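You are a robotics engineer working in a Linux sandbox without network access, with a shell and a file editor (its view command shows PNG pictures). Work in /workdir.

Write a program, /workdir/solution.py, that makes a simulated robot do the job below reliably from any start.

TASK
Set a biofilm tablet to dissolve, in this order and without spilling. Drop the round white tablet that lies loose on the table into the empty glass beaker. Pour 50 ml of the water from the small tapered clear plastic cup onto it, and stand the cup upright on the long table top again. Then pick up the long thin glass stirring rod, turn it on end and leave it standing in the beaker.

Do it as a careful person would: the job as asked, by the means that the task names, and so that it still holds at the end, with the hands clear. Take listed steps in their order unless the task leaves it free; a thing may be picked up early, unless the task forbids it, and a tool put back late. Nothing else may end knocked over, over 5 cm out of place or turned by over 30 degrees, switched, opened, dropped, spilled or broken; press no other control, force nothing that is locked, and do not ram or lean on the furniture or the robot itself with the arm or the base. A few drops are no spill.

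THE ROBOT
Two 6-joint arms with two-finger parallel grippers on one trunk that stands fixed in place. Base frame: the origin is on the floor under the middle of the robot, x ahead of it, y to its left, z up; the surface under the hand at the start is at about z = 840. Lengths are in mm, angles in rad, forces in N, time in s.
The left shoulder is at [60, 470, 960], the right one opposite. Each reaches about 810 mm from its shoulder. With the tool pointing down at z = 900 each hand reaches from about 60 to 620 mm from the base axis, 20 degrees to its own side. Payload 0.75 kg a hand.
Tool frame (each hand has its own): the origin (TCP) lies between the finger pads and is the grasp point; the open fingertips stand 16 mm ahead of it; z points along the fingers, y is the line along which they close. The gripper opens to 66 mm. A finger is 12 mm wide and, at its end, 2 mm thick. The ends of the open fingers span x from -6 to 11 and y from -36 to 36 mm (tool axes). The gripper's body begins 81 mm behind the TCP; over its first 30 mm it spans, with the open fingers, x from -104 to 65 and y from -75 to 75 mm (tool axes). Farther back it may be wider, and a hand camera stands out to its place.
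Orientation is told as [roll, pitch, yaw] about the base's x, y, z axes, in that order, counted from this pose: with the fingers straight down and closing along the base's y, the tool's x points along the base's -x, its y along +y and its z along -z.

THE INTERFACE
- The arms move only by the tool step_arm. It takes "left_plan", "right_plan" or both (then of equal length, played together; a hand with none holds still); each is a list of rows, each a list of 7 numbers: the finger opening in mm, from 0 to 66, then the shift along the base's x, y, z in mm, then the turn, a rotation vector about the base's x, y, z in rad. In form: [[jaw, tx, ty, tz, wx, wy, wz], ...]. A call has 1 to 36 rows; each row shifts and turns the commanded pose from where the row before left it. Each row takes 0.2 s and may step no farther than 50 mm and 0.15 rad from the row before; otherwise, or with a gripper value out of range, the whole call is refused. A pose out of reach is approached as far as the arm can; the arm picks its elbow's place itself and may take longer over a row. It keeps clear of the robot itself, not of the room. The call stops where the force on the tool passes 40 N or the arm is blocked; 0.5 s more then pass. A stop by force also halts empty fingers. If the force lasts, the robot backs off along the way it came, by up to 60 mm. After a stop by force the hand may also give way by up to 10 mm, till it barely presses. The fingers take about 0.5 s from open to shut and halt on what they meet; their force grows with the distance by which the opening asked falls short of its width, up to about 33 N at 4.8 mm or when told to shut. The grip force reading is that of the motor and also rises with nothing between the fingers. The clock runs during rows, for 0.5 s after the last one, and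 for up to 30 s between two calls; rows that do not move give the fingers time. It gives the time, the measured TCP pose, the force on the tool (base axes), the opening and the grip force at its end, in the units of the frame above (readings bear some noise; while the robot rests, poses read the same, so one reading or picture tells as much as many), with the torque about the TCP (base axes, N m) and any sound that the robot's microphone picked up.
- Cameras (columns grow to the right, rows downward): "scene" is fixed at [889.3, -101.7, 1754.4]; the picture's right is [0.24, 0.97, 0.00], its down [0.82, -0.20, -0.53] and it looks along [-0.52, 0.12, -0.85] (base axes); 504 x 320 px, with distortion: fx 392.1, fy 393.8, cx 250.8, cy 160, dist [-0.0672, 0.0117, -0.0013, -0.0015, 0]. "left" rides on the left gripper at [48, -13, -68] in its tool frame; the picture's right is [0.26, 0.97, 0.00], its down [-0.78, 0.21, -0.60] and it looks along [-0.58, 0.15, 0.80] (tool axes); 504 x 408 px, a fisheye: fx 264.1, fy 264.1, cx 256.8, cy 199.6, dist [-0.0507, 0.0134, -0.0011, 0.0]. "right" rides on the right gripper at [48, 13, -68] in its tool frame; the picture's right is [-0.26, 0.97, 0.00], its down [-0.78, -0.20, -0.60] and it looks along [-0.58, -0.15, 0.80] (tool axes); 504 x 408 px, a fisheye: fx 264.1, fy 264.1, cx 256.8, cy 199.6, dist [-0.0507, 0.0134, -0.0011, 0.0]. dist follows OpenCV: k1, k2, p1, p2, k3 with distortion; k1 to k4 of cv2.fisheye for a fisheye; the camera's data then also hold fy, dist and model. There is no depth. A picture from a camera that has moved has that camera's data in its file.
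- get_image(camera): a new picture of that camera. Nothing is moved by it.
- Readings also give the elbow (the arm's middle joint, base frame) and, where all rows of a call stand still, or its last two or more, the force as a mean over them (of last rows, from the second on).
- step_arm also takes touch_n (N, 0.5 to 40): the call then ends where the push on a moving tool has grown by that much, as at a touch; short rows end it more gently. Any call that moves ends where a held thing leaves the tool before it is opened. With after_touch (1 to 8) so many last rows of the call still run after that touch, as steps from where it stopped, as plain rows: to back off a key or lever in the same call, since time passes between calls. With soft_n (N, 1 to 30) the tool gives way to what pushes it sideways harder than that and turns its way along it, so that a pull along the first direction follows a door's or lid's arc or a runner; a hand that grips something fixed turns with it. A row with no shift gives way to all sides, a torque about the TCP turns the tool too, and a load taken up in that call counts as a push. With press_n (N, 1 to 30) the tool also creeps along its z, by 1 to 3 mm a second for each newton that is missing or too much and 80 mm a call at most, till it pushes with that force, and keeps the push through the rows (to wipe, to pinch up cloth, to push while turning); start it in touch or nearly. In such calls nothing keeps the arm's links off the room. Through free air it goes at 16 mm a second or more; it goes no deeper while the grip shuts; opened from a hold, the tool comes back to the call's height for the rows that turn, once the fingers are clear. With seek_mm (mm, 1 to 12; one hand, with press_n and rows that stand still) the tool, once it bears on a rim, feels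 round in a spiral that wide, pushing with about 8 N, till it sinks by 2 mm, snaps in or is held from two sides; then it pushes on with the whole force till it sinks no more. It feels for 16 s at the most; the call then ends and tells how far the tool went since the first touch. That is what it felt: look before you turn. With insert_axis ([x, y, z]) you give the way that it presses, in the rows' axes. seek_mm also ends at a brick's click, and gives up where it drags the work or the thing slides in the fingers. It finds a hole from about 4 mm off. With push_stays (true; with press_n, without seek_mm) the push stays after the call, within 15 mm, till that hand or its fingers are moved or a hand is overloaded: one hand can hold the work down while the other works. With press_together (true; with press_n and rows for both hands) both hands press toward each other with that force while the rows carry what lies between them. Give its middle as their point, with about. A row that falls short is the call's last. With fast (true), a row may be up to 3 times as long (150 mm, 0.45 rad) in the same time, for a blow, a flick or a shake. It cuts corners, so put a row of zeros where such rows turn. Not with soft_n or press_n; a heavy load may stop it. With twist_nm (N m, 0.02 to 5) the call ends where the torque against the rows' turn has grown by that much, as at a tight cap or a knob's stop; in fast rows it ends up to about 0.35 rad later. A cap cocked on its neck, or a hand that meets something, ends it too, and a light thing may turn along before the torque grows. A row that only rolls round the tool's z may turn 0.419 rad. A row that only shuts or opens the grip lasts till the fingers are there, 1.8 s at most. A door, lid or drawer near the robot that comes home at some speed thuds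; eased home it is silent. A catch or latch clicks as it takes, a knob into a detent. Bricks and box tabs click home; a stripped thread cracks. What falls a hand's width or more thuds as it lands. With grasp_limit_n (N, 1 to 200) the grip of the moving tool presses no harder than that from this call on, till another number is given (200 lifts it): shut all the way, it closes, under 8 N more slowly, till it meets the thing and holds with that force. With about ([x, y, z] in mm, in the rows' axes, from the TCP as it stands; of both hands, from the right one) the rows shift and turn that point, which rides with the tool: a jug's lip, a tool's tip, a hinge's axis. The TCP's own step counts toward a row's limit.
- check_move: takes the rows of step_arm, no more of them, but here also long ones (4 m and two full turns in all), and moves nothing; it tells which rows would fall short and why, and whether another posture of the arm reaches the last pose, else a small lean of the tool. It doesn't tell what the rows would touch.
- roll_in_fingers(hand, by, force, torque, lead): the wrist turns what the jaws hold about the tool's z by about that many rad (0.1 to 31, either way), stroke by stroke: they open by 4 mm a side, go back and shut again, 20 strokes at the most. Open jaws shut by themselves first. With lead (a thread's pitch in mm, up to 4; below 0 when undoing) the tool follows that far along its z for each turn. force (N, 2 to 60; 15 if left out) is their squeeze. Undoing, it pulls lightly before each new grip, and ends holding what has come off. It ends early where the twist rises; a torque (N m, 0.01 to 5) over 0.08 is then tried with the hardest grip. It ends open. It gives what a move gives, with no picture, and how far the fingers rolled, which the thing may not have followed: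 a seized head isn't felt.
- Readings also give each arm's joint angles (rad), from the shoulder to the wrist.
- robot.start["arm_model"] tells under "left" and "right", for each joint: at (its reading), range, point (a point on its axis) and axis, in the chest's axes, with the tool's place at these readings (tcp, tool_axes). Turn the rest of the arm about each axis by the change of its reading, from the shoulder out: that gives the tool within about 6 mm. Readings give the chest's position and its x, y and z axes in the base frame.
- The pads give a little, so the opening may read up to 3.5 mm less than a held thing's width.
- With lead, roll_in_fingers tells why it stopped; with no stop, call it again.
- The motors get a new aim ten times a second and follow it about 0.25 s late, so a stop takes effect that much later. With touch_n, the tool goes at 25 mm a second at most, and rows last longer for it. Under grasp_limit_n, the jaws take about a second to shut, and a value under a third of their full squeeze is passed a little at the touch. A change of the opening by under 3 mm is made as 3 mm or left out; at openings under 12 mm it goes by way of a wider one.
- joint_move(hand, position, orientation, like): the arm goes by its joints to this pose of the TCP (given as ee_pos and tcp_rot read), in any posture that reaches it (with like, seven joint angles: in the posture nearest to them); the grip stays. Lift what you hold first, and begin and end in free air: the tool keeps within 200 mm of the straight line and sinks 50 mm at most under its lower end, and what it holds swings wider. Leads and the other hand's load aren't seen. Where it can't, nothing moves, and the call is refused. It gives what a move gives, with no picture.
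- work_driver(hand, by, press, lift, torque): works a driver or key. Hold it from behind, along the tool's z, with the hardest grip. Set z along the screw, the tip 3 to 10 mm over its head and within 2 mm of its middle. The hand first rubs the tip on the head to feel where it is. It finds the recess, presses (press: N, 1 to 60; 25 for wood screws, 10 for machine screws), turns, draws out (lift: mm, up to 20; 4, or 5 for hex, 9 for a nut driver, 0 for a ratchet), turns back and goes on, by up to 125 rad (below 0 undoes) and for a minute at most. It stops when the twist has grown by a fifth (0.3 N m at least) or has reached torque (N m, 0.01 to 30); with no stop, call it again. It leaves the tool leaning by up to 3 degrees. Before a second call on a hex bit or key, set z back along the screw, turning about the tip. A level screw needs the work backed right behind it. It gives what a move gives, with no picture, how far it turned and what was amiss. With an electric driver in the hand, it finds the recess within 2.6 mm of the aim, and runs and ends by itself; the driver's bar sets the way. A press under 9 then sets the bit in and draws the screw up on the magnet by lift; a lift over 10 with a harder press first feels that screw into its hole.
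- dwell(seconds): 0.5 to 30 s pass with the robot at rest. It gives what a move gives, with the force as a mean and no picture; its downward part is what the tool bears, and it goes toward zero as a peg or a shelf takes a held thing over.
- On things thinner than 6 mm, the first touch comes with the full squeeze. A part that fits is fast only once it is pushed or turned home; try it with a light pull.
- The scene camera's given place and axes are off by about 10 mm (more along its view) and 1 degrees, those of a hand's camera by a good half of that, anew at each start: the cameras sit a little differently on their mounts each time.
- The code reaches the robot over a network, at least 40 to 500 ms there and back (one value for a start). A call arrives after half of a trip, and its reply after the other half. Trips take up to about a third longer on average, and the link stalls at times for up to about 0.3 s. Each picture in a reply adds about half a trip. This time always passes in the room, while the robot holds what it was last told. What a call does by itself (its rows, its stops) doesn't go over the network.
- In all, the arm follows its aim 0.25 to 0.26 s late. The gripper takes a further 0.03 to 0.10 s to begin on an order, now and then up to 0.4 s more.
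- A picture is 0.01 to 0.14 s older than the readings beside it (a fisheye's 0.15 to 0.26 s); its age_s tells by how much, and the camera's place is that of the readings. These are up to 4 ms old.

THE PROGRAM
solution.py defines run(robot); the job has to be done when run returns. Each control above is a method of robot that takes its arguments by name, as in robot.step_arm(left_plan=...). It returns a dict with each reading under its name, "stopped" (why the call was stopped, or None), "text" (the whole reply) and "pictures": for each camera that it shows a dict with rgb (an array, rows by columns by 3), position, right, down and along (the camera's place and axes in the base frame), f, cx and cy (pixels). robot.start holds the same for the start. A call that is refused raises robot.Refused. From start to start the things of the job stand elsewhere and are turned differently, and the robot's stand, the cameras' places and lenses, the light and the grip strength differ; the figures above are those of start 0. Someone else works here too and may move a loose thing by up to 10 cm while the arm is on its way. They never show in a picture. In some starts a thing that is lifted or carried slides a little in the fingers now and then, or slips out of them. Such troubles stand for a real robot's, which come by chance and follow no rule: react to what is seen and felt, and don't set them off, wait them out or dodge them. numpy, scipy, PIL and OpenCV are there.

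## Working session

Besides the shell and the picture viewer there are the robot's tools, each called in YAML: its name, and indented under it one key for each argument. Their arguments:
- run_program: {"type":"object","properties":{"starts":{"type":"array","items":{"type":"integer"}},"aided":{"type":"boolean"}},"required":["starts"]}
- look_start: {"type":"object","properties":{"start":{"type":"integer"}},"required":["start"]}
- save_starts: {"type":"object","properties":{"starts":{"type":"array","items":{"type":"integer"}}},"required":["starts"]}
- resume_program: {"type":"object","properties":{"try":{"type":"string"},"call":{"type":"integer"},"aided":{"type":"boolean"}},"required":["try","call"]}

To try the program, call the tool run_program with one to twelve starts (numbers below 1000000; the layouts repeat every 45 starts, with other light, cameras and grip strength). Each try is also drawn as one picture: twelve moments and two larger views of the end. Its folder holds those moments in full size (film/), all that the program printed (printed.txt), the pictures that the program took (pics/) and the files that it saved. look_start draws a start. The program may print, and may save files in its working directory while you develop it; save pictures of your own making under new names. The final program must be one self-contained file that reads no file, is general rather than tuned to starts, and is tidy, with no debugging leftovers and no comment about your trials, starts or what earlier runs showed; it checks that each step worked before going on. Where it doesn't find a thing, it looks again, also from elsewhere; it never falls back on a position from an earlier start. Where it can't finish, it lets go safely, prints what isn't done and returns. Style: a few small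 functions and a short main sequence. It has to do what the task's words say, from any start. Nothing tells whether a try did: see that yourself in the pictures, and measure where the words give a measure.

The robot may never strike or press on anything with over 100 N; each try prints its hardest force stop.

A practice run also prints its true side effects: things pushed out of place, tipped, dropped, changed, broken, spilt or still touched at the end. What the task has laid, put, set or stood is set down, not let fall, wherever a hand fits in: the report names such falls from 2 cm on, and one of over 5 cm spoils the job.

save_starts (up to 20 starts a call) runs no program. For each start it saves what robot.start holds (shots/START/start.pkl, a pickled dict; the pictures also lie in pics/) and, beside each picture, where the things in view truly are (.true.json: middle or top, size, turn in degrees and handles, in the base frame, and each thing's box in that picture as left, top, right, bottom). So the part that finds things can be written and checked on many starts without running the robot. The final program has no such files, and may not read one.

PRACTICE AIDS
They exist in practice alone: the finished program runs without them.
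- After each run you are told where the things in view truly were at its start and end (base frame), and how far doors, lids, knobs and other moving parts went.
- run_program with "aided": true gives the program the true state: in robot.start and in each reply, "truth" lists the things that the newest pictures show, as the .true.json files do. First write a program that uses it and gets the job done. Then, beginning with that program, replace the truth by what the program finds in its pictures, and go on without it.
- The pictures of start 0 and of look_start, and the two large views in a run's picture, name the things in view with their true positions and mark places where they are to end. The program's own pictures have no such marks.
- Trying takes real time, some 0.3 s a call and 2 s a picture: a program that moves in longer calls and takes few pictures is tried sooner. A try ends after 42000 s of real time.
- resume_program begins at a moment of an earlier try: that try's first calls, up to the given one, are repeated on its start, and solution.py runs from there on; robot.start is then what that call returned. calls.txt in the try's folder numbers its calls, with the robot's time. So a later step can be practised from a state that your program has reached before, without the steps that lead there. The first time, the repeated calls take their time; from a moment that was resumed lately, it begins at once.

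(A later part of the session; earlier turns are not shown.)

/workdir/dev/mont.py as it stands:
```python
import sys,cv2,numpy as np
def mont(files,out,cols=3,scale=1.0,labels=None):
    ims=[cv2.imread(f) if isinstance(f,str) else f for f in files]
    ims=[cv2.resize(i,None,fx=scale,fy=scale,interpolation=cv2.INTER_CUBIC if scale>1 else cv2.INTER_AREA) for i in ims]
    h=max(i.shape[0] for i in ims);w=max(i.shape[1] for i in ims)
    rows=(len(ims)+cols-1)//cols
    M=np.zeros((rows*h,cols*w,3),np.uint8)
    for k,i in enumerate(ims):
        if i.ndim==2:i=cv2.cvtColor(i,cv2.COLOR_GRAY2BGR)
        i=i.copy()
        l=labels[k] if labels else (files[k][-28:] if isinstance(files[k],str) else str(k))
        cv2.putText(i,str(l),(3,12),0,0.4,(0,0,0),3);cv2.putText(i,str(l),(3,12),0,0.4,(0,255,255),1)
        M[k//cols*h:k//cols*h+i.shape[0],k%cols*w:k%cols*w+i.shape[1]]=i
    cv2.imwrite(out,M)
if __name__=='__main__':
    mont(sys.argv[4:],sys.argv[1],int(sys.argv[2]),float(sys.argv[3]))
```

run_program:
  starts: [0]
  aided: true

```text
start 0: the program ran to its end; ended at 43 s after 32 calls; force stops 0; side effects: none; picture: runs/004_start0/film.png
truly, at the start (base frame, mm): pool tablet middle [407.0, 48.0, 850.0], turned -115.0 degrees; lab beaker middle [568.0, 139.0, 887.0], turned 52.0 degrees; dosing cup middle [483.0, 304.0, 874.0], turned -11.0 degrees; patio table top [590.0, -350.0, 840.0], turned -90.0 degrees; stirring rod middle [374.0, -256.0, 843.0], turned 114.0 degrees; sample cell middle [550.0, -324.0, 872.0], turned -90.0 degrees
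truly, at the end (base frame, mm): pool tablet middle [365.0, 6.0, 850.0], turned -114.0 degrees; lab beaker middle [568.0, 139.0, 887.0], turned 52.0 degrees; dosing cup middle [483.0, 304.0, 874.0], turned -11.0 degrees; patio table top [590.0, -350.0, 840.0], turned -90.0 degrees; stirring rod middle [374.0, -256.0, 843.0], turned 114.0 degrees; sample cell middle [550.0, -324.0, 872.0], turned -90.0 degrees; sample cell middle [562.0, -362.0, 872.0], turned -90.0 degrees; sample cell middle [574.0, -400.0, 872.0], turned -90.0 degrees; cleaning cloth middle [703.0, 433.0, 843.0], its own corners [[610.0, 530.0, 843.0], [605.0, 346.0, 843.0], [790.0, 339.0, 843.0], [796.0, 523.0, 843.0]], 100% lying open; dipping dish middle [740.0, 260.0, 855.0], turned -90.0 degrees; tile sample middle [750.0, -350.0, 849.0], turned -88.0 degrees; vinyl sample middle [750.0, 90.0, 849.0], turned -87.0 degrees; concrete sample middle [750.0, -130.0, 852.0], turned -92.0 degrees
005, 0.0]
right_wrist_force: [3.3, 3.9, 4.1]
right_torque: [-0.1, 0.1, 0.04]
right_finger_gap: 66.0
right_gripper_force: 0.1
right_joint angles: [1.042, 0.22, 0.0, 1.009, -0.002, 1.927, 1.04]
right_elbow: [121.8, -363.0, 1240.1]
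left joints allow a turn about the tool's z of: [3.316, -2.618]
chest position: [0.1, -0.1, 960.2]
chest axes: [[1.0, 0.0, 0.0], [0.0, 1.0, 0.0], [0.0, 0.0, 1.0]]
dict_keys(['stopped', 'text', 'time_s', 'left_ee_pos', 'left_tcp_rot', 'left_wrist_force', 'left_torque', 'left_finger_gap', 'left_gripper_force', 'left_joint angles', 'left_elbow', 'left hand out of reach, approached as far as the arm can', 'right_ee_pos', 'right_tcp_rot', 'right_wrist_force', 'right_torque', 'right_finger_gap', 'right_gripper_force', 'right_joint angles', 'right_elbow', "left joints allow a turn about the tool's z of", 'chest position', 'chest axes', 'truth', 'pictures'])
taken
dict_keys(['stopped', 'text', 'taken', 'truth', 'pictures'])
left t 4.2 real 1.4 err [-33.  -18.4  12.3] [-2.2 -4.5  8.6] [-4.1, 2.9, -1.0] None [] 0.0 25.7
left t 6.2 real 1.1 err [-32.8 -18.5  12.5] [-2.3 -4.5  8.6] [-15.4, 13.5, -11.4] None [] 30.0 0.1
right t 9.1 real 1.6 err [-1.1 -2.1  6.5] [ 1.2 -0.2 -0.2] [1.4, 2.0, 4.8] None [] 66.0 0.0
right t 13.6 real 2.6 err [-2.2 -0.9 -5.9] [-1.2  2.7  0.2] [13.0, 9.4, 0.1] None [] 66.0 0.1
right t 15.4 real 1.1 err [ 1.1 -1.6  6.5] [-0.2  1.2  0.2] [1.7, 2.4, 6.0] None [] 66.0 0.0
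right t 19.8 real 2.6 err [-0.6 -2.6 -8.9] [-0.1  2.2  0.2] [-0.9, -0.7, -10.3] None [] 66.0 0.1
left t 22.5 real 1.9 err [-30.8 -14.8   7.7] [-4.8 -1.   8.6] [4.5, -5.0, 5.0] None [] 66.0 0.1
left t 24.6 real 1.4 err [-31.9 -13.7  14.5] [-5.3 -1.3  8.6] [2.0, -2.1, 4.3] None [] 66.0 0.1
left t 27.1 real 1.6 err [-33.7 -14.8   8.3] [-5.  -1.   8.4] [-16.2, 21.8, -10.2] None [] 66.0 0.0
left t 29.6 real 1.8 err [-34.6 -18.4  -6.7] [-5.4  0.2  6.8] [13.5, -12.0, 2.3] None [] 66.0 0.1
left t 31.7 real 1.2 err [-35.3 -17.6  -8. ] [-5.4  0.2  6.9] [17.5, -13.8, 2.3] None [] 66.0 0.0
left t 33.8 real 1.3 err [-35.8 -17.5   3. ] [-6.  -0.6  6.7] [-14.7, 9.4, -9.5] None [] 66.0 0.1
left t 36.8 real 2.1 err [-33.9 -15.1   6. ] [-5.7 -1.6  6.8] [10.8, -7.2, 2.8] None [] 66.0 0.2
left t 39.1 real 1.5 err [-33.6 -14.7  13.8] [-8.3 -2.1  5. ] [-0.1, -0.7, 6.2] None [] 66.0 0.1
left t 40.6 real 0.9 err [-38.1 -13.   33.8] [-8.6 -1.9  4.8] [-0.7, -1.1, 5.5] None [] 66.0 0.0
left t 42.1 real 0.9 err [-56.1  -6.6  33.8] [-5.6  7.1  4.1] [-1.4, -3.2, 4.1] None [] 66.0 0.0
```

```bash
cd /workdir; ls runs/004_start0 runs/004_start0/pics | head -70 | tr '\n' ' '; head -c 3000 runs/004_start0/printed.txt; echo; head -8 runs/004_start0/calls.txt; python3 dev/mont.py v/a.png 4 0.95 runs/004_start0/pics/0[0-9][1-9]*.png runs/004_start0/pics/010*.png
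```

```text
runs/004_start0: calls.txt film film.png log.pkl pics printed.txt solution.py  runs/004_start0/pics: 000_left.json 000_left.png 000_right.json 000_right.png 000_scene.json 000_scene.png 002_left.json 002_left.png 004_left.json 004_left.png 007_left.json 007_left.png 009_right.json 009_right.png 012_right.json 012_right.png 014_right.json 014_right.png 018_left.json 018_left.png 020_left.json 020_left.png 024_left.json 024_left.png 027_left.json 027_left.png 031_left.json 031_left.png 033_left.json 033_left.png 035_left.json 035_left.png 038_left.json 038_left.png 039_scene.json 039_scene.png [{'name': 'pool tablet', 'centre': [407.0, 48.0, 850.0], 'size': [50.0, 49.0, 20.0], 'yaw': -115.0, 'tilt': 0, 'foot_top_z': [840.0, 860.0]}, {'name': 'lab beaker', 'centre': [568.0, 139.0, 887.0], 'size': [75.0, 71.0, 95.0], 'yaw': 52.0, 'tilt': 0, 'foot_top_z': [840.0, 935.0]}, {'name': 'dosing cup', 'centre': [483.0, 304.0, 874.0], 'size': [60.0, 60.0, 68.0], 'yaw': -11.0, 'tilt': 0, 'foot_top_z': [840.0, 908.0]}, {'name': 'patio table', 'top': [590.0, -350.0, 840.0], 'size': [1780.0, 700.0], 'yaw': -90.0}, {'name': 'stirring rod', 'centre': [374.0, -256.0, 843.0], 'size': [250.0, 7.0, 7.0], 'yaw': 114.0, 'tilt': 0, 'foot_top_z': [840.0, 847.0]}, {'name': 'sample cell', 'centre': [550.0, -324.0, 872.0], 'size': [27.0, 27.0, 64.0], 'yaw': -90.0, 'tilt': 0, 'foot_top_z': [840.0, 904.0]}]
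['Refused', '__class__', '__delattr__', '__dict__', '__dir__', '__doc__', '__eq__', '__firstlineno__', '__format__', '__ge__', '__getattr__', '__getattribute__', '__getstate__', '__gt__', '__hash__', '__init__', '__init_subclass__', '__le__', '__lt__', '__module__', '__ne__', '__new__', '__reduce__', '__reduce_ex__', '__repr__', '__setattr__', '__sizeof__', '__static_attributes__', '__str__', '__subclasshook__', '__weakref__', '_answer', '_n', 'start']
left t 1.9 real 1.3 err [-33.6 -19.   12.3] [-2.3 -4.6  8.6] [-17.5, 14.7, -12.5] None [] 66.0 0.0
time_s: 1.9
left_ee_pos: [366.4, 181.0, 1112.3]
left_tcp_rot: [0.005, 0.26, -0.449]
left_wrist_force: [-17.5, 14.7, -12.5]
left_torque: [-0.27, -0.21, 0.07]
left_finger_gap: 66.0
left_gripper_force: 0.0
left_joint angles: [0.726, 0.475, 0.0, 0.735, 0.08, 2.183, 0.312]
left_elbow: [202.0, 343.7, 1199.9]
left hand out of reach, approached as far as the arm can: row 6 (row 6: joint 5 at its end (1 is at the shoulder); short by 15.0 mm and 0.07 rad)
right_ee_pos: [263.6, -121.6, 1140.7]
right_tcp_rot: [-0.012, 0.005, 0.0]
right_wrist_force: [3.3, 3.9, 4.1]
right_torque: [-0.1, 0.1, 0.04]
right_finger_gap: 66.0
right_gripper_force: 0.1
right_joint angles: [1.042, 0.22, 0.0, 1.009, -0.002, 1.927, 1.04]
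right_elbow: [121.8, -363.0, 1240.1]
left joints allow a turn about the tool's z of: [3.316, -2.618]
chest position: [0.1, -0.1, 960.2]
chest axes: [[1.0, 0.0, 0.0], [0.0, 1.0, 0.0], [0.0, 0.0, 1.0]]
dict_keys(['stopped', 'text', 'time_s', 'left_ee_pos', 'left_tcp_rot', 'left_wrist_force', 'left_torque', 'left_finger_gap', 'left_gripper_force', 'left_joint angles', 'left_elbow', 'left hand out of reach, approached as far as the arm can', 'right_ee_pos', 'right_tcp_rot', 'right_wrist_force', 'right_torque', 'right_finger_gap', 'right_gripper_force', 'right_joint angles', 'right_elbow', "left joints allow a turn about the tool's z of", 'chest position', 'chest axes', 'truth', 'pictures'])
taken
dict_keys(['stopped', 'text', 'taken', 'truth', 'pictures'])
left t 4.2 real 1.4 err [-33.  -18.4  12.3] [-2.2 -4.5  8.6] [-4.1, 2.9, -1.0] None [] 0.0 25.7
left t 6.2 real 1.1 err [-32.8 -18.5  12.5] [-2.3 -4.5  8.6] [-15.4, 13.5, -11.
1 1.9 s step_arm
2 2.1 s get_image
3 4.2 s step_arm
4 4.4 s get_image
5 6.2 s step_arm
6 6.5 s get_image
7 9.1 s step_arm
8 9.3 s get_image[ WARN:0@0.124] global loadsave.cpp:275 findDecoder imread_('runs/004_start0/pics/010*.png'): can't open/read file: check file path/integrity
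Traceback (most recent call last):
  File "/workdir/dev/mont.py", line 16, in <module>
    mont(sys.argv[4:],sys.argv[1],int(sys.argv[2]),float(sys.argv[3]))
    ~~~~^^^^^^^^^^^^^^^^^^^^^^^^^^^^^^^^^^^^^^^^^^^^^^^^^^^^^^^^^^^^^^
  File "/workdir/dev/mont.py", line 4, in mont
    ims=[cv2.resize(i,None,fx=scale,fy=scale,interpolation=cv2.INTER_CUBIC if scale>1 else cv2.INTER_AREA) for i in ims]
         ~~~~~~~~~~^^^^^^^^^^^^^^^^^^^^^^^^^^^^^^^^^^^^^^^^^^^^^^^^^^^^^^^^^^^^^^^^^^^^^^^^^^^^^^^^^^^^^^^
cv2.error: OpenCV(4.12.0) /io/opencv/modules/imgproc/src/resize.cpp:4208: error: (-215:Assertion failed) !ssize.empty() in function 'resize'
```

View /workdir/v/a.png

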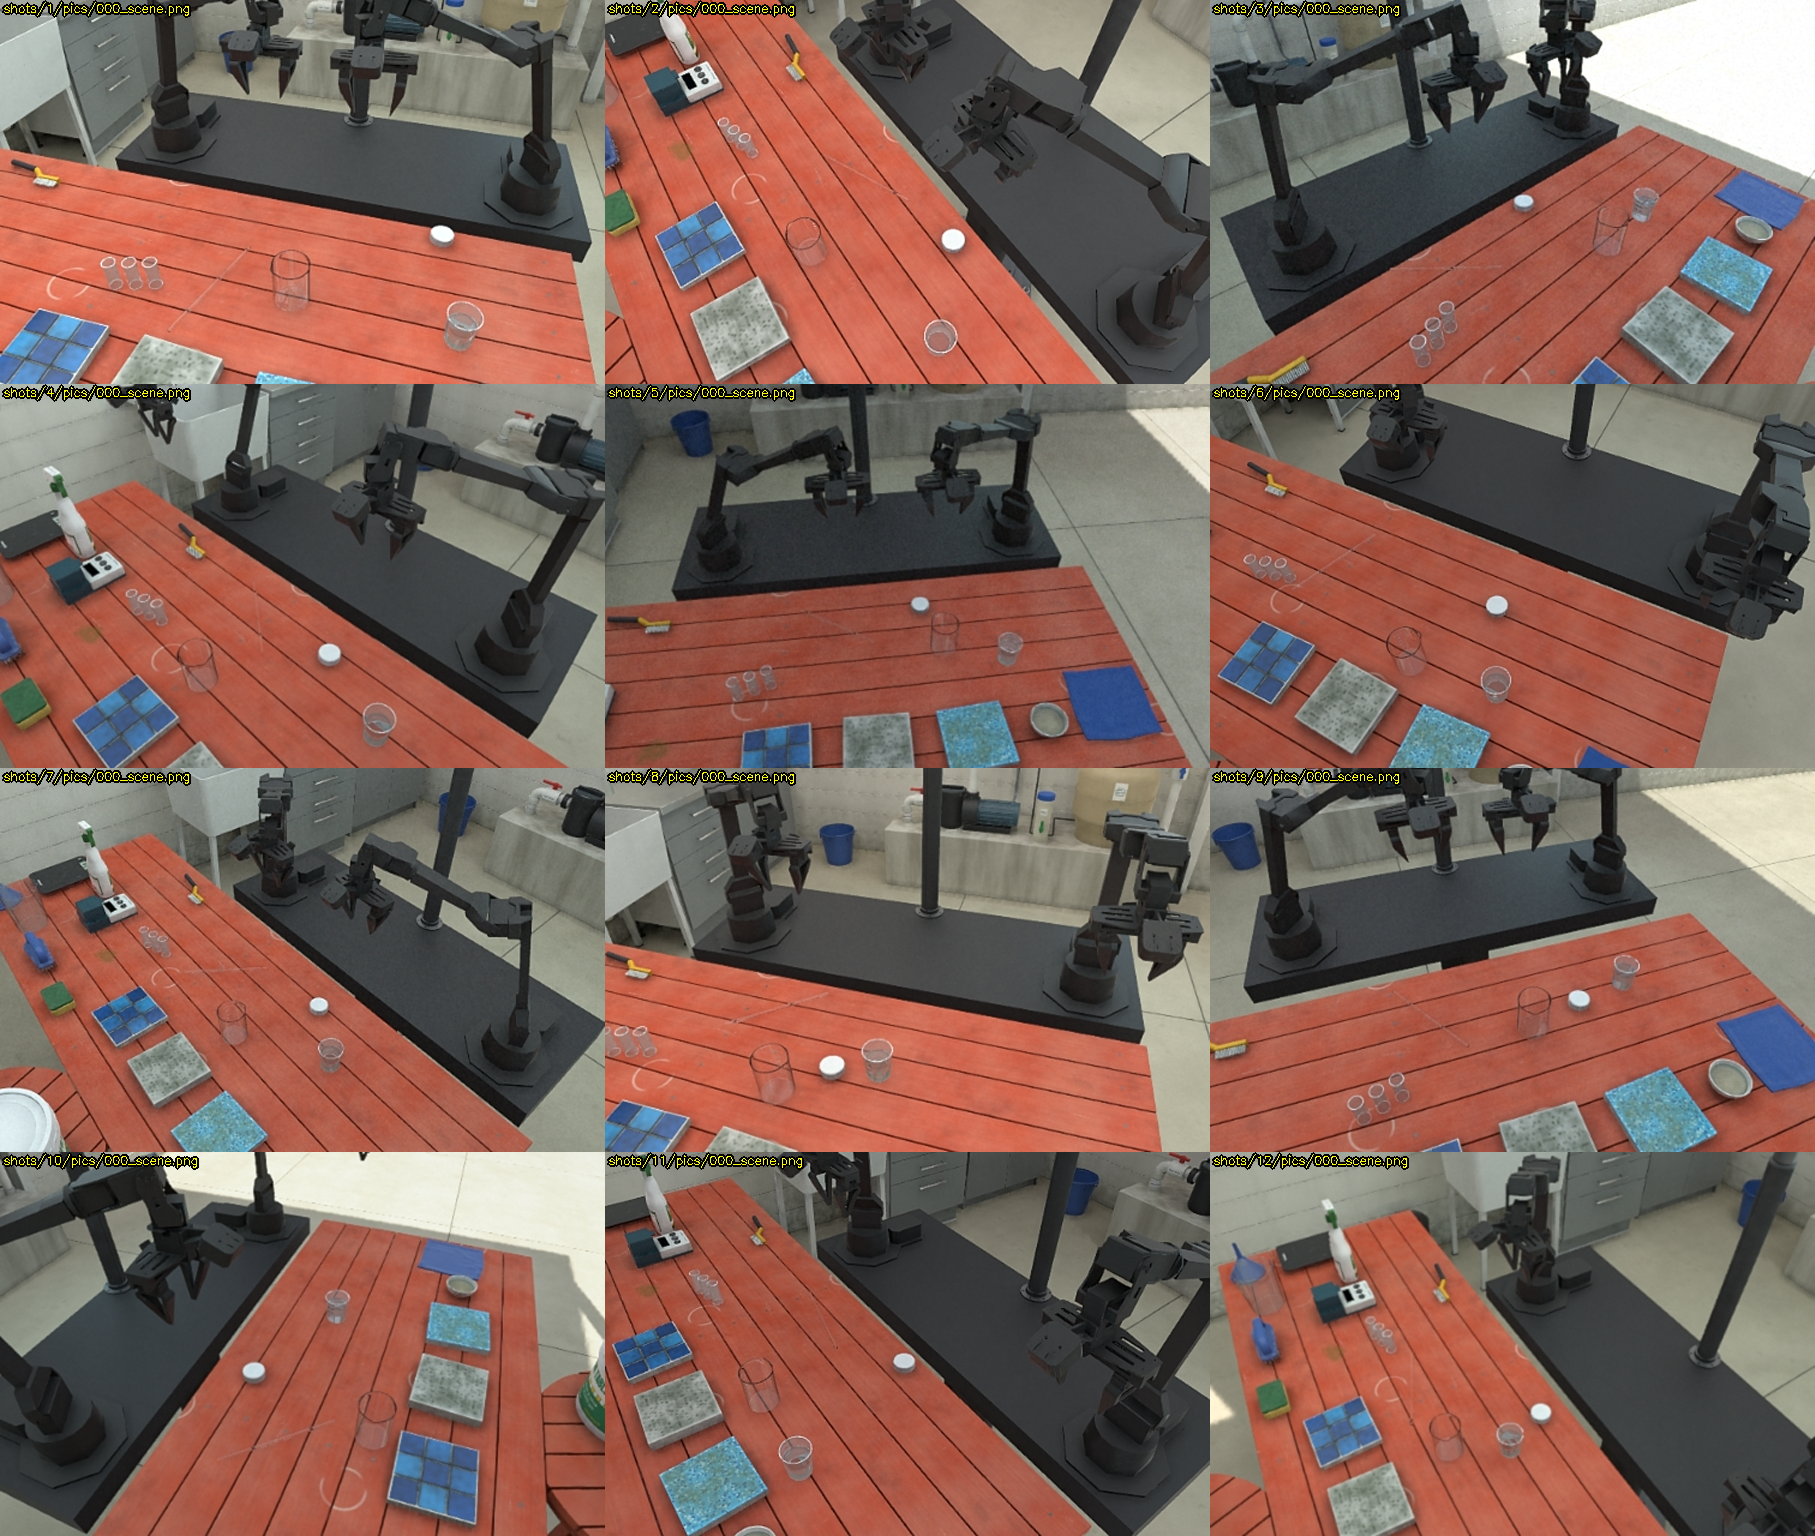

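```bash
cd /workdir; python3 dev/mont.py v/a.png 4 0.95 $(ls runs/004_start0/pics/*.png | grep -v -e 000_ -e scene -e 007_ -e 018_)
```

```text
(no output)
```

View /workdir/v/a.png

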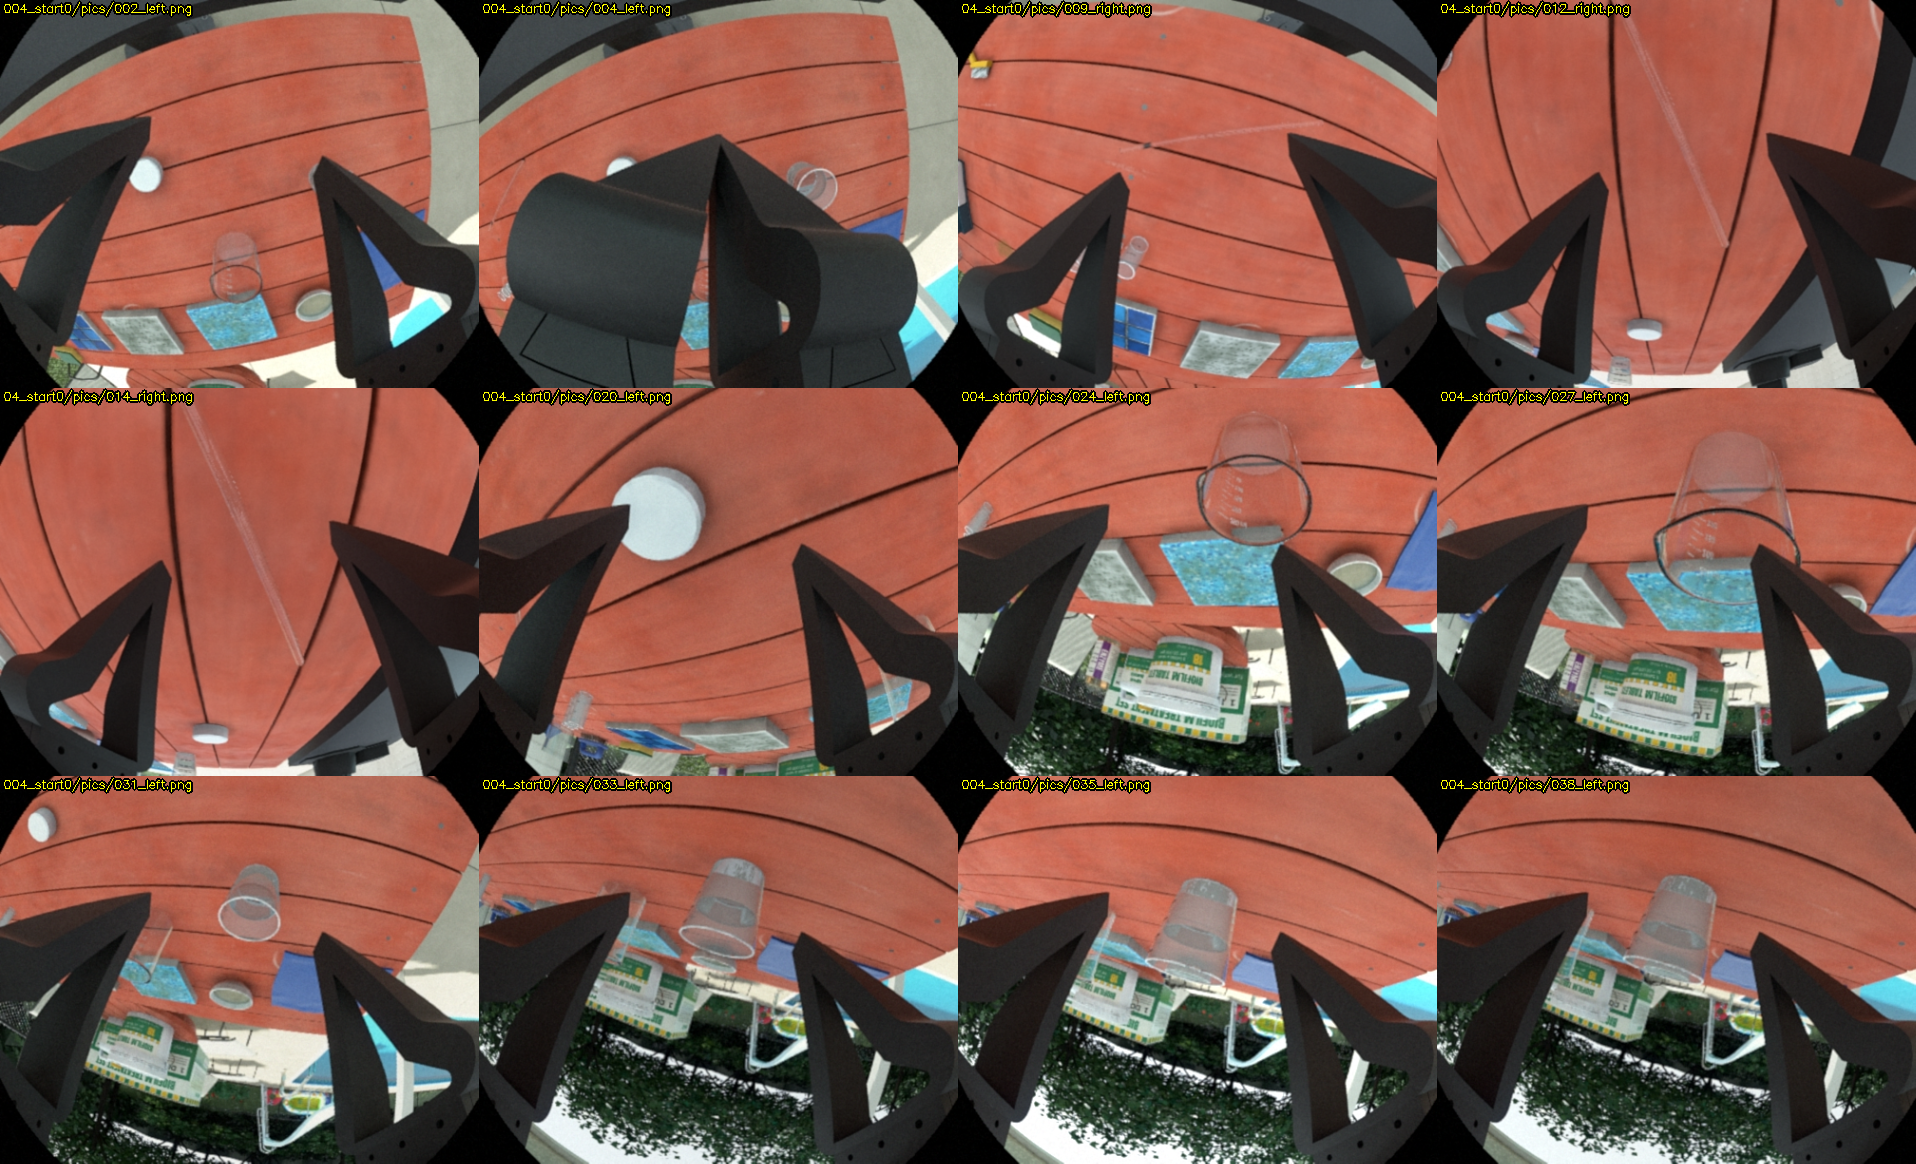

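```bash
cd /workdir; ls runs/004_start0/film; python3 - <<'E'
import cv2,sys
sys.path.insert(0,'dev')
from mont import mont
ims=[]
for n,(x,y) in {'031':(265,135),'033':(260,140),'035':(250,165),'038':(250,165)}.items():
    i=cv2.imread(f'runs/004_start0/pics/{n}_left.png')[y-70:y+70,x-70:x+70][::-1,::-1]
    ims.append(i.copy())
mont(ims,'v/a.png',4,3.3)
E
```

```text
00_0s.png
01_6s.png
02_14s.png
03_14s.png
04_20s.png
05_25s.png
06_30s.png
07_37s.png
08_42s.png
09_42s.png
10_43s.png
11_43s.png
```

View /workdir/runs/004_start0/film.png

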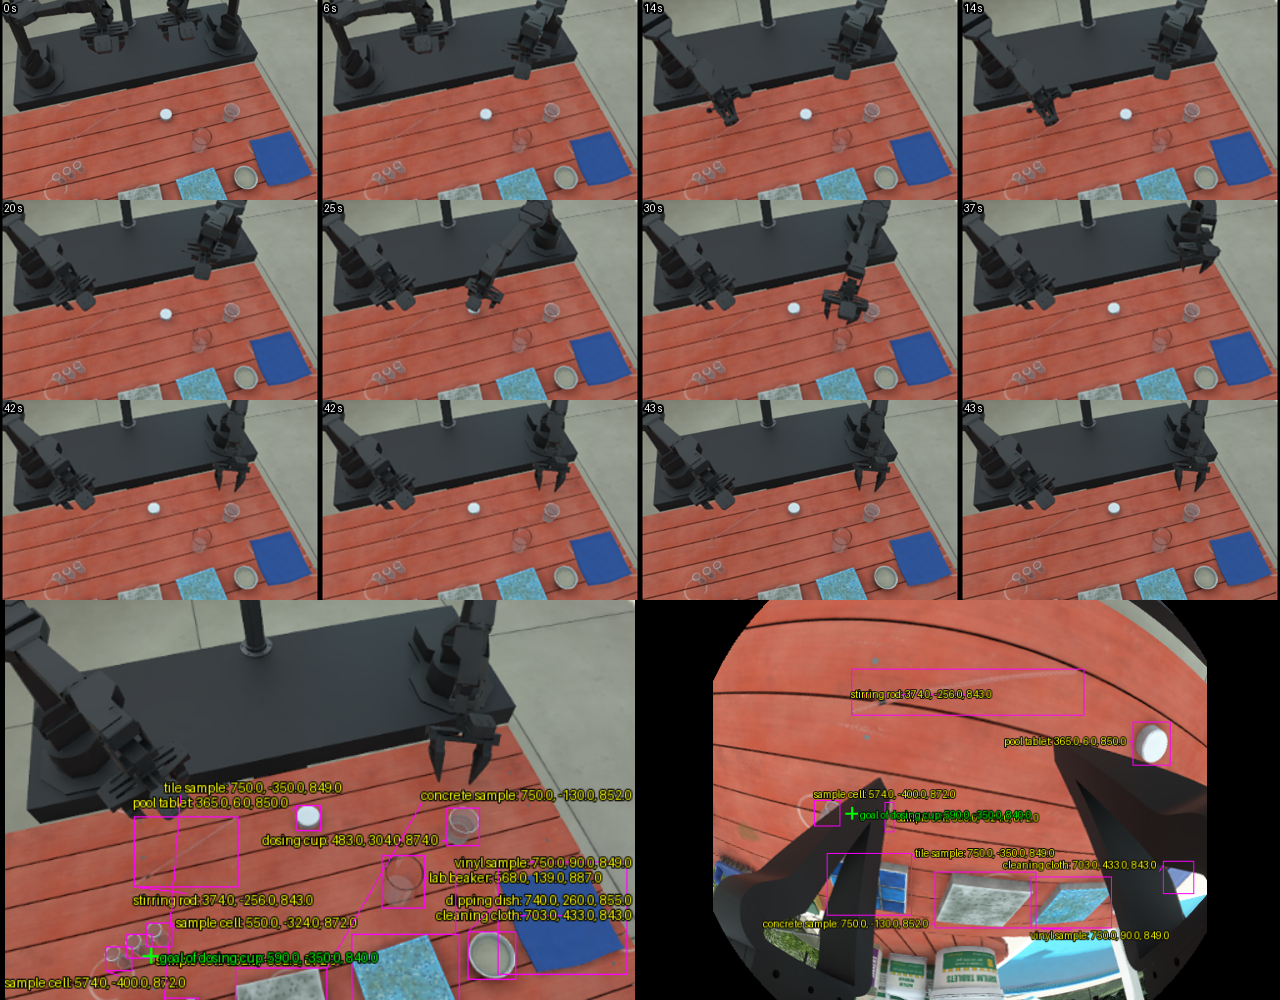

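View /workdir/v/a.png

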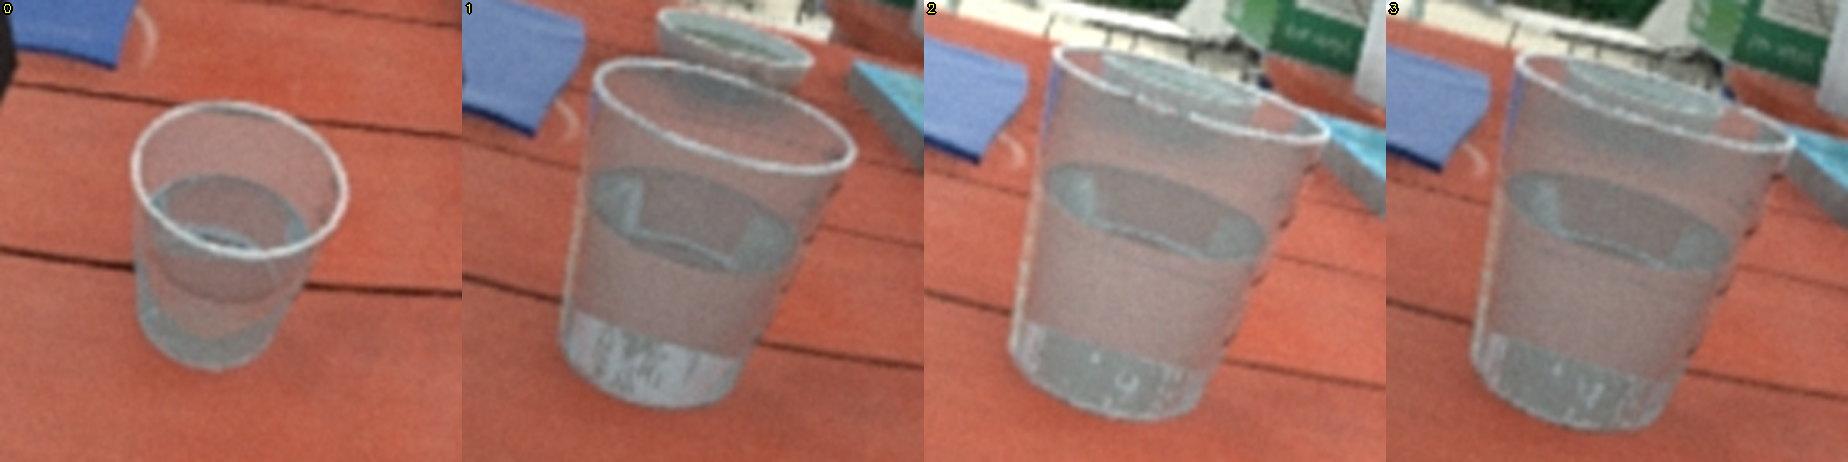

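```bash
cd /workdir; cat > dev/lib.py <<'E'
import numpy as np, cv2, json, pickle, glob, os, sys
from scipy.spatial.transform import Rotation as Rot
from scipy.optimize import least_squares
from scipy import ndimage as ndi
from mont import mont
np.set_printoptions(suppress=True,precision=2,linewidth=200)
def loadpic(png):
    d=json.load(open(png[:-4]+'.json')); d['rgb']=cv2.imread(png)[:,:,::-1].copy(); return d
def truth(s):
    T={}
    for c in ['scene','left','right']:
        for t in json.load(open(f'/workdir/shots/{s}/pics/000_{c}.true.json'))['things']: T[t['name'].split()[-1]]=t
    return T
class View:
    def __init__(s,p):
        s.rgb=np.asarray(p['rgb']); s.p=np.array(p['position'],float)
        s.R=Rot.from_matrix(np.array([p['right'],p['down'],p['along']]).T).as_matrix()
        s.f=np.array([p['f'],p.get('fy',p['f'])]); s.c=np.array([p['cx'],p['cy']]); s.k=np.array(p.get('dist',[0]*5),float); s.fish=p.get('model')=='fisheye'
    def pix(s,P):
        q=(np.asarray(P,float)-s.p)@s.R; k=s.k
        if s.fish:
            r=np.hypot(q[...,0],q[...,1])+1e-9; t=np.arctan2(r,q[...,2]); t2=t*t
            xy=q[...,:2]*(t*(1+t2*(k[0]+t2*(k[1]+t2*(k[2]+t2*k[3]))))/r)[...,None]
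        else:
            z=np.maximum(q[...,2],1); x=np.clip(q[...,0]/z,-1.5,1.5);y=np.clip(q[...,1]/z,-1.5,1.5);r2=x*x+y*y;g=1+r2*(k[0]+r2*(k[1]+r2*k[4]))
            xy=np.stack([x*g+2*k[2]*x*y+k[3]*(r2+2*x*x),y*g+k[2]*(r2+2*y*y)+2*k[3]*x*y],-1)
        return xy*s.f+s.c
    def rays_cam(s,uv):
        xy=(np.asarray(uv,float)-s.c)/s.f;k=s.k
        if s.fish:
            rd=np.linalg.norm(xy,axis=-1)+1e-9;t=rd.copy()
            for _ in range(12):
                t2=t*t;t=rd/(1+t2*(k[0]+t2*(k[1]+t2*(k[2]+t2*k[3]))))
            return np.concatenate([xy*(np.sin(t)/rd)[...,None],np.cos(t)[...,None]],-1)
        u=cv2.undistortPoints(xy.reshape(-1,1,2),np.eye(3),k).reshape(xy.shape)
        d=np.concatenate([u,np.ones_like(u[...,:1])],-1);return d/np.linalg.norm(d,axis=-1,keepdims=True)
    def ground(s,uv,z=840):
        d=s.rays_cam(uv)@s.R.T; return s.p+d*((z-s.p[2])/d[...,2])[...,None]
    def sample(s,img,P):
        uv=s.pix(P).astype(np.float32); return cv2.remap(img,uv[...,0],uv[...,1],cv2.INTER_LINEAR)
def grid(x0,x1,y0,y1,step,z=840):
    X,Y=np.meshgrid(np.arange(x0,x1,step),np.arange(y0,y1,step),indexing='ij'); return np.stack([X,Y,X*0+z],-1).astype(float)
E
cat > /tmp/a.py <<'E'
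import sys; sys.path.insert(0,'/workdir/dev')
from lib import *
ims=[]
for s in [1,2,9]:
    T=truth(s)
    for c in ['scene','left','right']:
        v=View(loadpic(f'shots/{s}/pics/000_{c}.png'))
        im=v.sample(v.rgb,grid(200,1000,-600,600,2))[:,:,::-1].copy()
        for k in range(9): im[int((T['table']['top'][0]-350+87.5*k-200)/2),::6]=(255,255,0)
        for n in ['tablet','cup','beaker','rod']:
            p=T[n]['centre']; cv2.circle(im,(int((p[1]+600)/2),int((p[0]-200)/2)),2,(0,255,0),-1)
        ims.append(im)
mont(ims,'v/a.png',3,1)
for s in range(0,60,4):
    d=pickle.load(open(f'shots/{s}/start.pkl','rb'))
    o=[]
    for h in ['left','right']:
        v=View(d['pictures'][h]); p=np.array(d[h+'_ee_pos']);R=Rot.from_euler('xyz',d[h+'_tcp_rot']).as_matrix()@np.diag([-1,1,-1])
        o+=[p.round(),np.round(d[h+'_tcp_rot'][2],1),(R.T@(v.p-p)).round(1),(R.T@v.R[:,2]),v.f[0],v.c]
    print(s,*o,v.rgb.shape[:2])
E
python3 /tmp/a.py
```

```text
0 [ 265.  118. 1142.] -0.0 [ 48.8 -12.4 -68.4] [-0.58  0.15  0.8 ] 264.1 [256.8 199.6] [ 263. -122. 1141.] 0.0 [ 48.1  12.6 -68.7] [-0.58 -0.15  0.8 ] 264.1 [256.8 199.6] (408, 504)
4 [ 278.  220. 1142.] 0.0 [ 46.8 -13.6 -68.5] [-0.58  0.15  0.8 ] 264.1 [256.8 199.6] [ 300. -471. 1158.] 0.0 [ 47.   12.2 -68.7] [-0.58 -0.15  0.8 ] 264.1 [256.8 199.6] (408, 504)
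8 [ 397.  469. 1139.] 0.0 [ 46.9 -14.3 -68.5] [-0.58  0.15  0.8 ] 264.1 [256.8 199.6] [ 299. -191. 1142.] 0.0 [ 47.4  12.1 -68.7] [-0.58 -0.15  0.8 ] 264.1 [256.8 199.6] (408, 504)
12 [ 301.  470. 1171.] 0.0 [ 47.2 -11.2 -68.8] [-0.58  0.15  0.8 ] 264.1 [256.8 199.6] [ 279. -219. 1174.] 0.0 [ 47.4  13.1 -68.6] [-0.58 -0.15  0.8 ] 264.1 [256.8 199.6] (408, 504)
16 [ 260.  129. 1142.] 0.0 [ 47.5 -11.4 -68.5] [-0.58  0.15  0.8 ] 264.1 [256.8 199.6] [ 284.  -61. 1140.] 0.0 [ 47.7  13.  -68.6] [-0.58 -0.15  0.8 ] 264.1 [256.8 199.6] (408, 504)
20 [ 397.  470. 1136.] 0.0 [ 48.8 -11.8 -68.2] [-0.58  0.15  0.8 ] 264.1 [256.8 199.6] [ 309. -172. 1142.] 0.0 [ 47.7  12.5 -68.2] [-0.58 -0.15  0.8 ] 264.1 [256.8 199.6] (408, 504)
24 [ 273.  102. 1141.] 0.0 [ 46.3 -11.9 -68.7] [-0.58  0.15  0.8 ] 264.1 [256.8 199.6] [ 258. -132. 1142.] 0.0 [ 46.9  12.7 -68.7] [-0.58 -0.15  0.8 ] 264.1 [256.8 199.6] (408, 504)
28 [ 272.  102. 1141.] -0.0 [ 49.2 -12.8 -68.4] [-0.58  0.15  0.8 ] 264.1 [256.8 199.6] [ 314. -164. 1141.] 0.0 [ 48.1  12.8 -68.6] [-0.58 -0.15  0.8 ] 264.1 [256.8 199.6] (408, 504)
32 [ 275.  223. 1142.] -0.0 [ 46.1 -12.4 -68.7] [-0.58  0.15  0.8 ] 264.1 [256.8 199.6] [ 300. -470. 1158.] 0.0 [ 47.4  13.  -68.6] [-0.57 -0.15  0.8 ] 264.1 [256.8 199.6] (408, 504)
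36 [ 300.  470. 1158.] 0.0 [ 48.3 -11.5 -68.5] [-0.57  0.15  0.8 ] 264.1 [256.8 199.6] [ 323. -354. 1143.] -0.0 [ 47.9  12.7 -68.3] [-0.58 -0.15  0.8 ] 264.1 [256.8 199.6] (408, 504)
40 [ 397.  470. 1138.] 0.0 [ 47.7 -10.6 -68.6] [-0.58  0.15  0.8 ] 264.1 [256.8 199.6] [ 299. -189. 1143.] 0.0 [ 47.5  13.  -68.6] [-0.58 -0.15  0.8 ] 264.1 [256.8 199.6] (408, 504)
44 [ 283.   67. 1141.] -0.0 [ 49.1 -12.3 -68.8] [-0.58  0.15  0.8 ] 264.1 [256.8 199.6] [ 309. -173. 1142.] 0.0 [ 48.   12.5 -68.5] [-0.58 -0.15  0.8 ] 264.1 [256.8 199.6] (408, 504)
48 [ 263.  124. 1168.] 0.0 [ 46.2 -11.7 -68.7] [-0.58  0.15  0.8 ] 264.1 [256.8 199.6] [ 304. -182. 1142.] 0.0 [ 48.4  13.2 -67.6] [-0.58 -0.15  0.8 ] 264.1 [256.8 199.6] (408, 504)
52 [ 268.  111. 1141.] -0.0 [ 48.4 -11.6 -68.4] [-0.58  0.15  0.8 ] 264.1 [256.8 199.6] [ 302. -186. 1142.] 0.0 [ 47.8  13.  -68.7] [-0.58 -0.15  0.8 ] 264.1 [256.8 199.6] (408, 504)
56 [ 284.   63. 1141.] -0.0 [ 47.1 -11.4 -68.5] [-0.58  0.15  0.8 ] 264.1 [256.8 199.6] [ 279. -218. 1163.] 0.0 [ 47.5  12.8 -68.6] [-0.58 -0.15  0.8 ] 264.1 [256.8 199.6] (408, 504)
```

View /workdir/v/a.png

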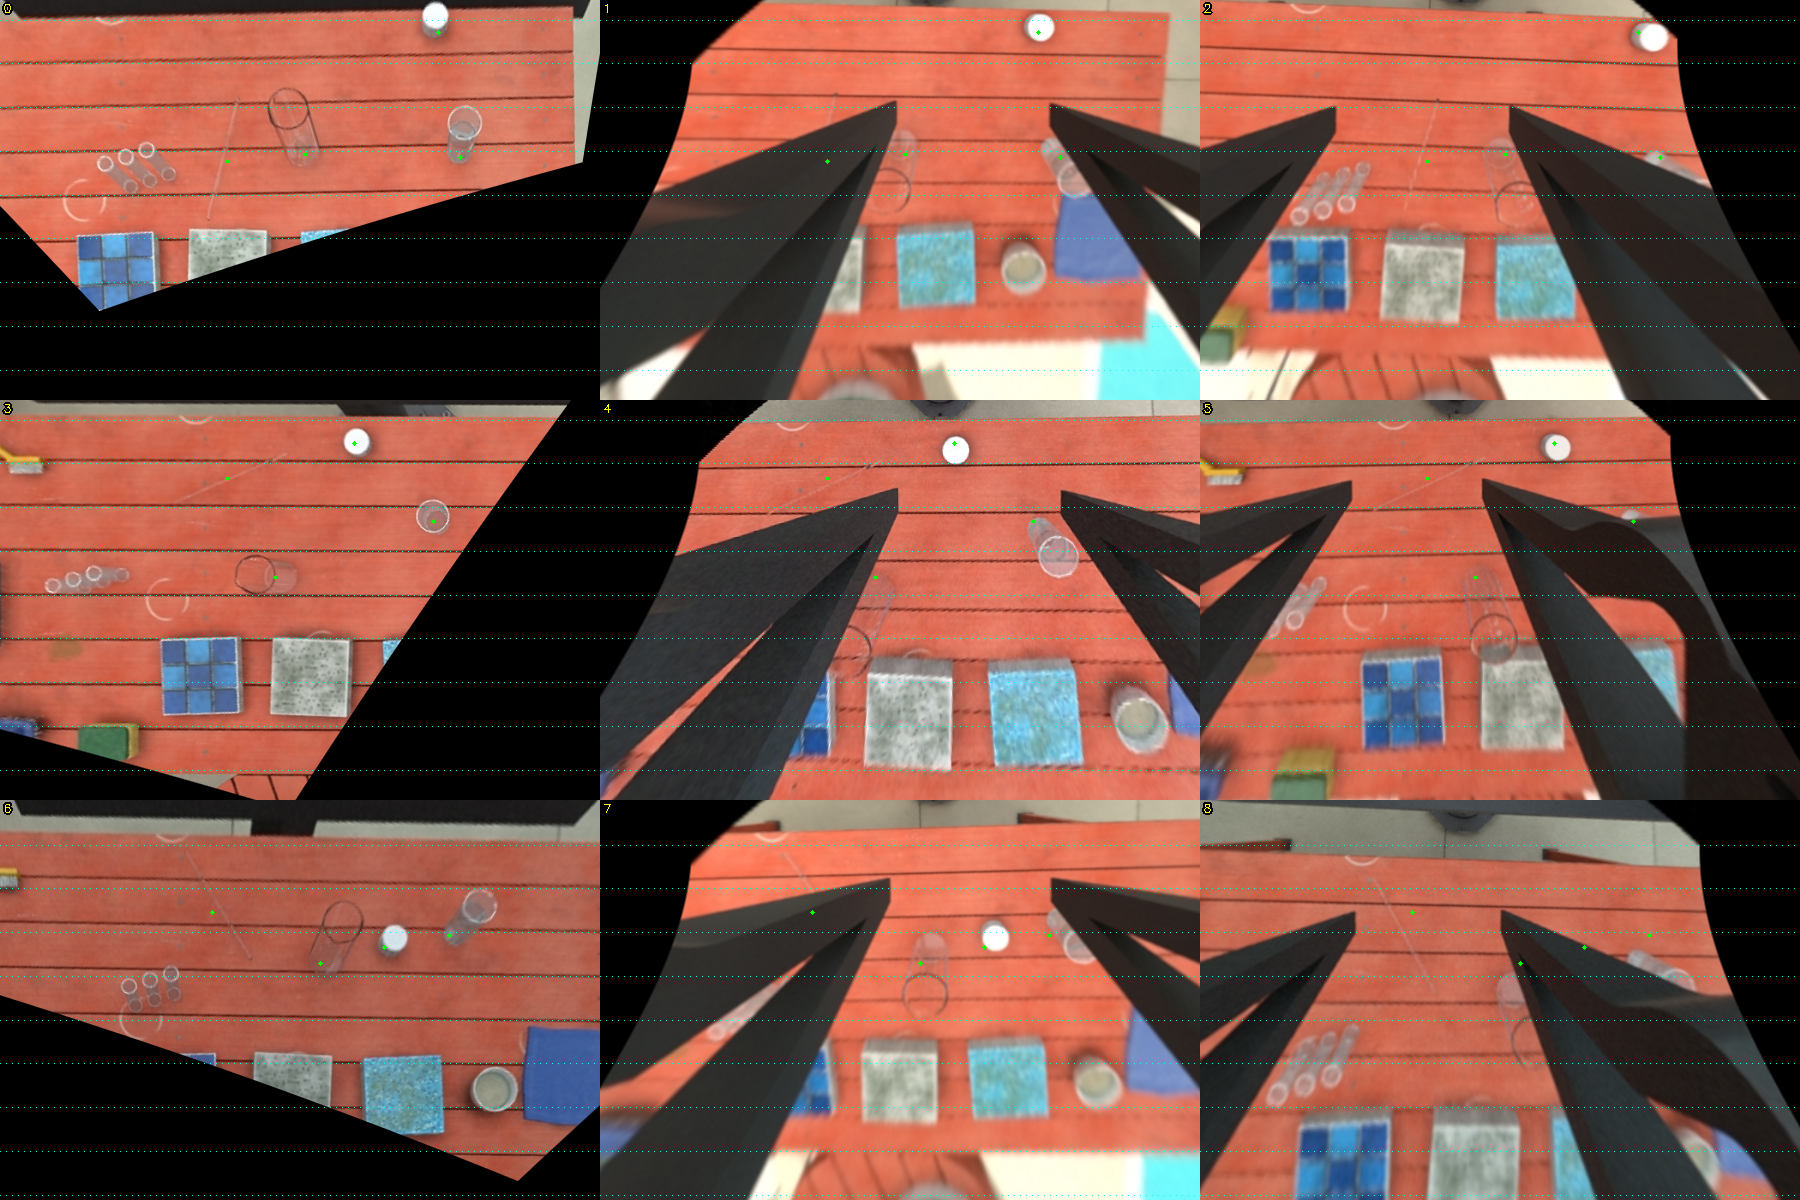

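```bash
cd /workdir; cat > dev/kin.py <<'E'
import numpy as np, pickle, time
from scipy.spatial.transform import Rotation as Rot
DOWN=np.diag([-1.,1,-1])
SIDE={'left':-1,'right':1}
TOOL0=np.array([[0,0,1.],[0,1,0],[-1,0,0]])
def rx(a): c,s=np.cos(a),np.sin(a); return np.array([[1,0,0],[0,c,-s],[0,s,c]])
def ry(a): c,s=np.cos(a),np.sin(a); return np.array([[c,0,s],[0,1,0],[-s,0,c]])
def rz(a): c,s=np.cos(a),np.sin(a); return np.array([[c,-s,0],[s,c,0],[0,0,1]])
def shoulder(h): return np.array([60,-470.*SIDE[h],960.1])
def fk(h,a):
    R=rz(a[0])@ry(a[1]); p=shoulder(h)+R@[59.55,0,300]
    R=R@ry(a[2]-np.pi/2); p=p+R[:,0]*300
    R=R@rx(a[3])@ry(a[4])@rx(a[5]); return p+R[:,0]*199.7,R@TOOL0
def joints(r,h):
    s=SIDE[h]; return np.delete(r[h+'_joint angles'],2)*[s,1,1,s,1,s]
def pose(r,h): return np.array(r[h+'_ee_pos']),Rot.from_euler('xyz',r[h+'_tcp_rot']).as_matrix()@DOWN
def ik5(h,p,dip,roll=0):
    d=np.array(p)-shoulder(h); az=np.arctan2(d[1],d[0])
    r=np.hypot(*d[:2])-199.7*np.cos(dip); z=d[2]+199.7*np.sin(dip); L=np.hypot(59.55,300); o=np.arctan2(59.55,300)
    c=(r*r+z*z-L*L-9e4)/(600*L)
    if c>.995: return None
    e=np.arccos(c); a2=np.arctan2(r,z)-np.arctan2(300*np.sin(e),L+300*c)-o; a3=e+o
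    a5=dip-(a2+a3-np.pi/2)
    if a2>1.2 or a5>2.15: return None
    return np.array([az,a2,a3,0,a5,roll])
E
cp dev/kin.py solution.py; cat >> solution.py <<'E'
log=[]
def run(robot):
    r=robot.start
    rng=np.random.default_rng(int(abs(r['left_ee_pos'][0]*10)))
    cmd={h:joints(r,h) for h in SIDE}
    print(robot.check_move(left_plan=[[66,0,0,10,0,0,0]])['text'])
    def rec(h,a,r,kind,shot):
        e=dict(r); e.update(hand=h,cmd=a,kind=kind); cmd[h]=a
        extra=[k+str(v) for k,v in r.items() if 'reach' in k]
        print(kind,h,r['time_s'],np.degrees(a).round(0),np.degrees(joints(r,h)-a).round(2),r['stopped'],extra)
        if shot:
            g=robot.get_image(camera=h); e['pic']=g['pictures'][h]; e['truth']=g['truth']
        log.append(e)
    def jm(h,a,shot=True):
        p,R=fk(h,a); s=SIDE[h]
        r=robot.joint_move(hand=h,position=list(p),orientation=list(Rot.from_matrix(R@DOWN).as_euler('xyz')),like=list(np.insert(a*[s,1,1,s,1,s],2,0)))
        rec(h,a,r,'jm',shot)
    def go(h,a,jaw=66,shot=True):
        a0=cmd[h]; n=int(max(np.abs(a-a0)[:3].max()/.05,np.abs(a-a0)[3:].max()/.08))+1
        P=[fk(h,a0+(a-a0)*t) for t in np.linspace(0,1,n+1)]
        rows=[[jaw,*(q-p),*Rot.from_matrix(Q@R.T).as_rotvec()] for (p,R),(q,Q) in zip(P,P[1:])]+[[jaw,0,0,0,0,0,0]]*2
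        for i in range(0,len(rows),36): r=robot.step_arm(**{h+'_plan':rows[i:i+36]})
        rec(h,a,r,'go',shot)
    for h in SIDE: jm(h,ik5(h,[330,-400*SIDE[h],1120],1.5))
    for h in SIDE:
        s=SIDE[h]
        for jaw in (40,20,0,66): go(h,cmd[h],jaw)
        for i in range(22):
            while True:
                a=ik5(h,[rng.uniform(330,600),s*rng.uniform(-350,100),rng.uniform(1010,1100)],np.radians(rng.uniform(40,110)),rng.uniform(-1.4,1.4)*(i%2))
                if a is not None and a[4]>.3: break
            go(h,a)
        p=[520,-s*100,1060]
        for d,ro in [(60,0),(30,0),(0,0),(25,0),(25,1.2),(60,1.2),(0,1.2),(60,0)]:
            go(h,ik5(h,p,np.radians(d),ro))
        jm(h,ik5(h,[330,-400*s,1120],1.5))
    pickle.dump(log,open('log.pkl','wb'))
E
```

```text
(no output)
```

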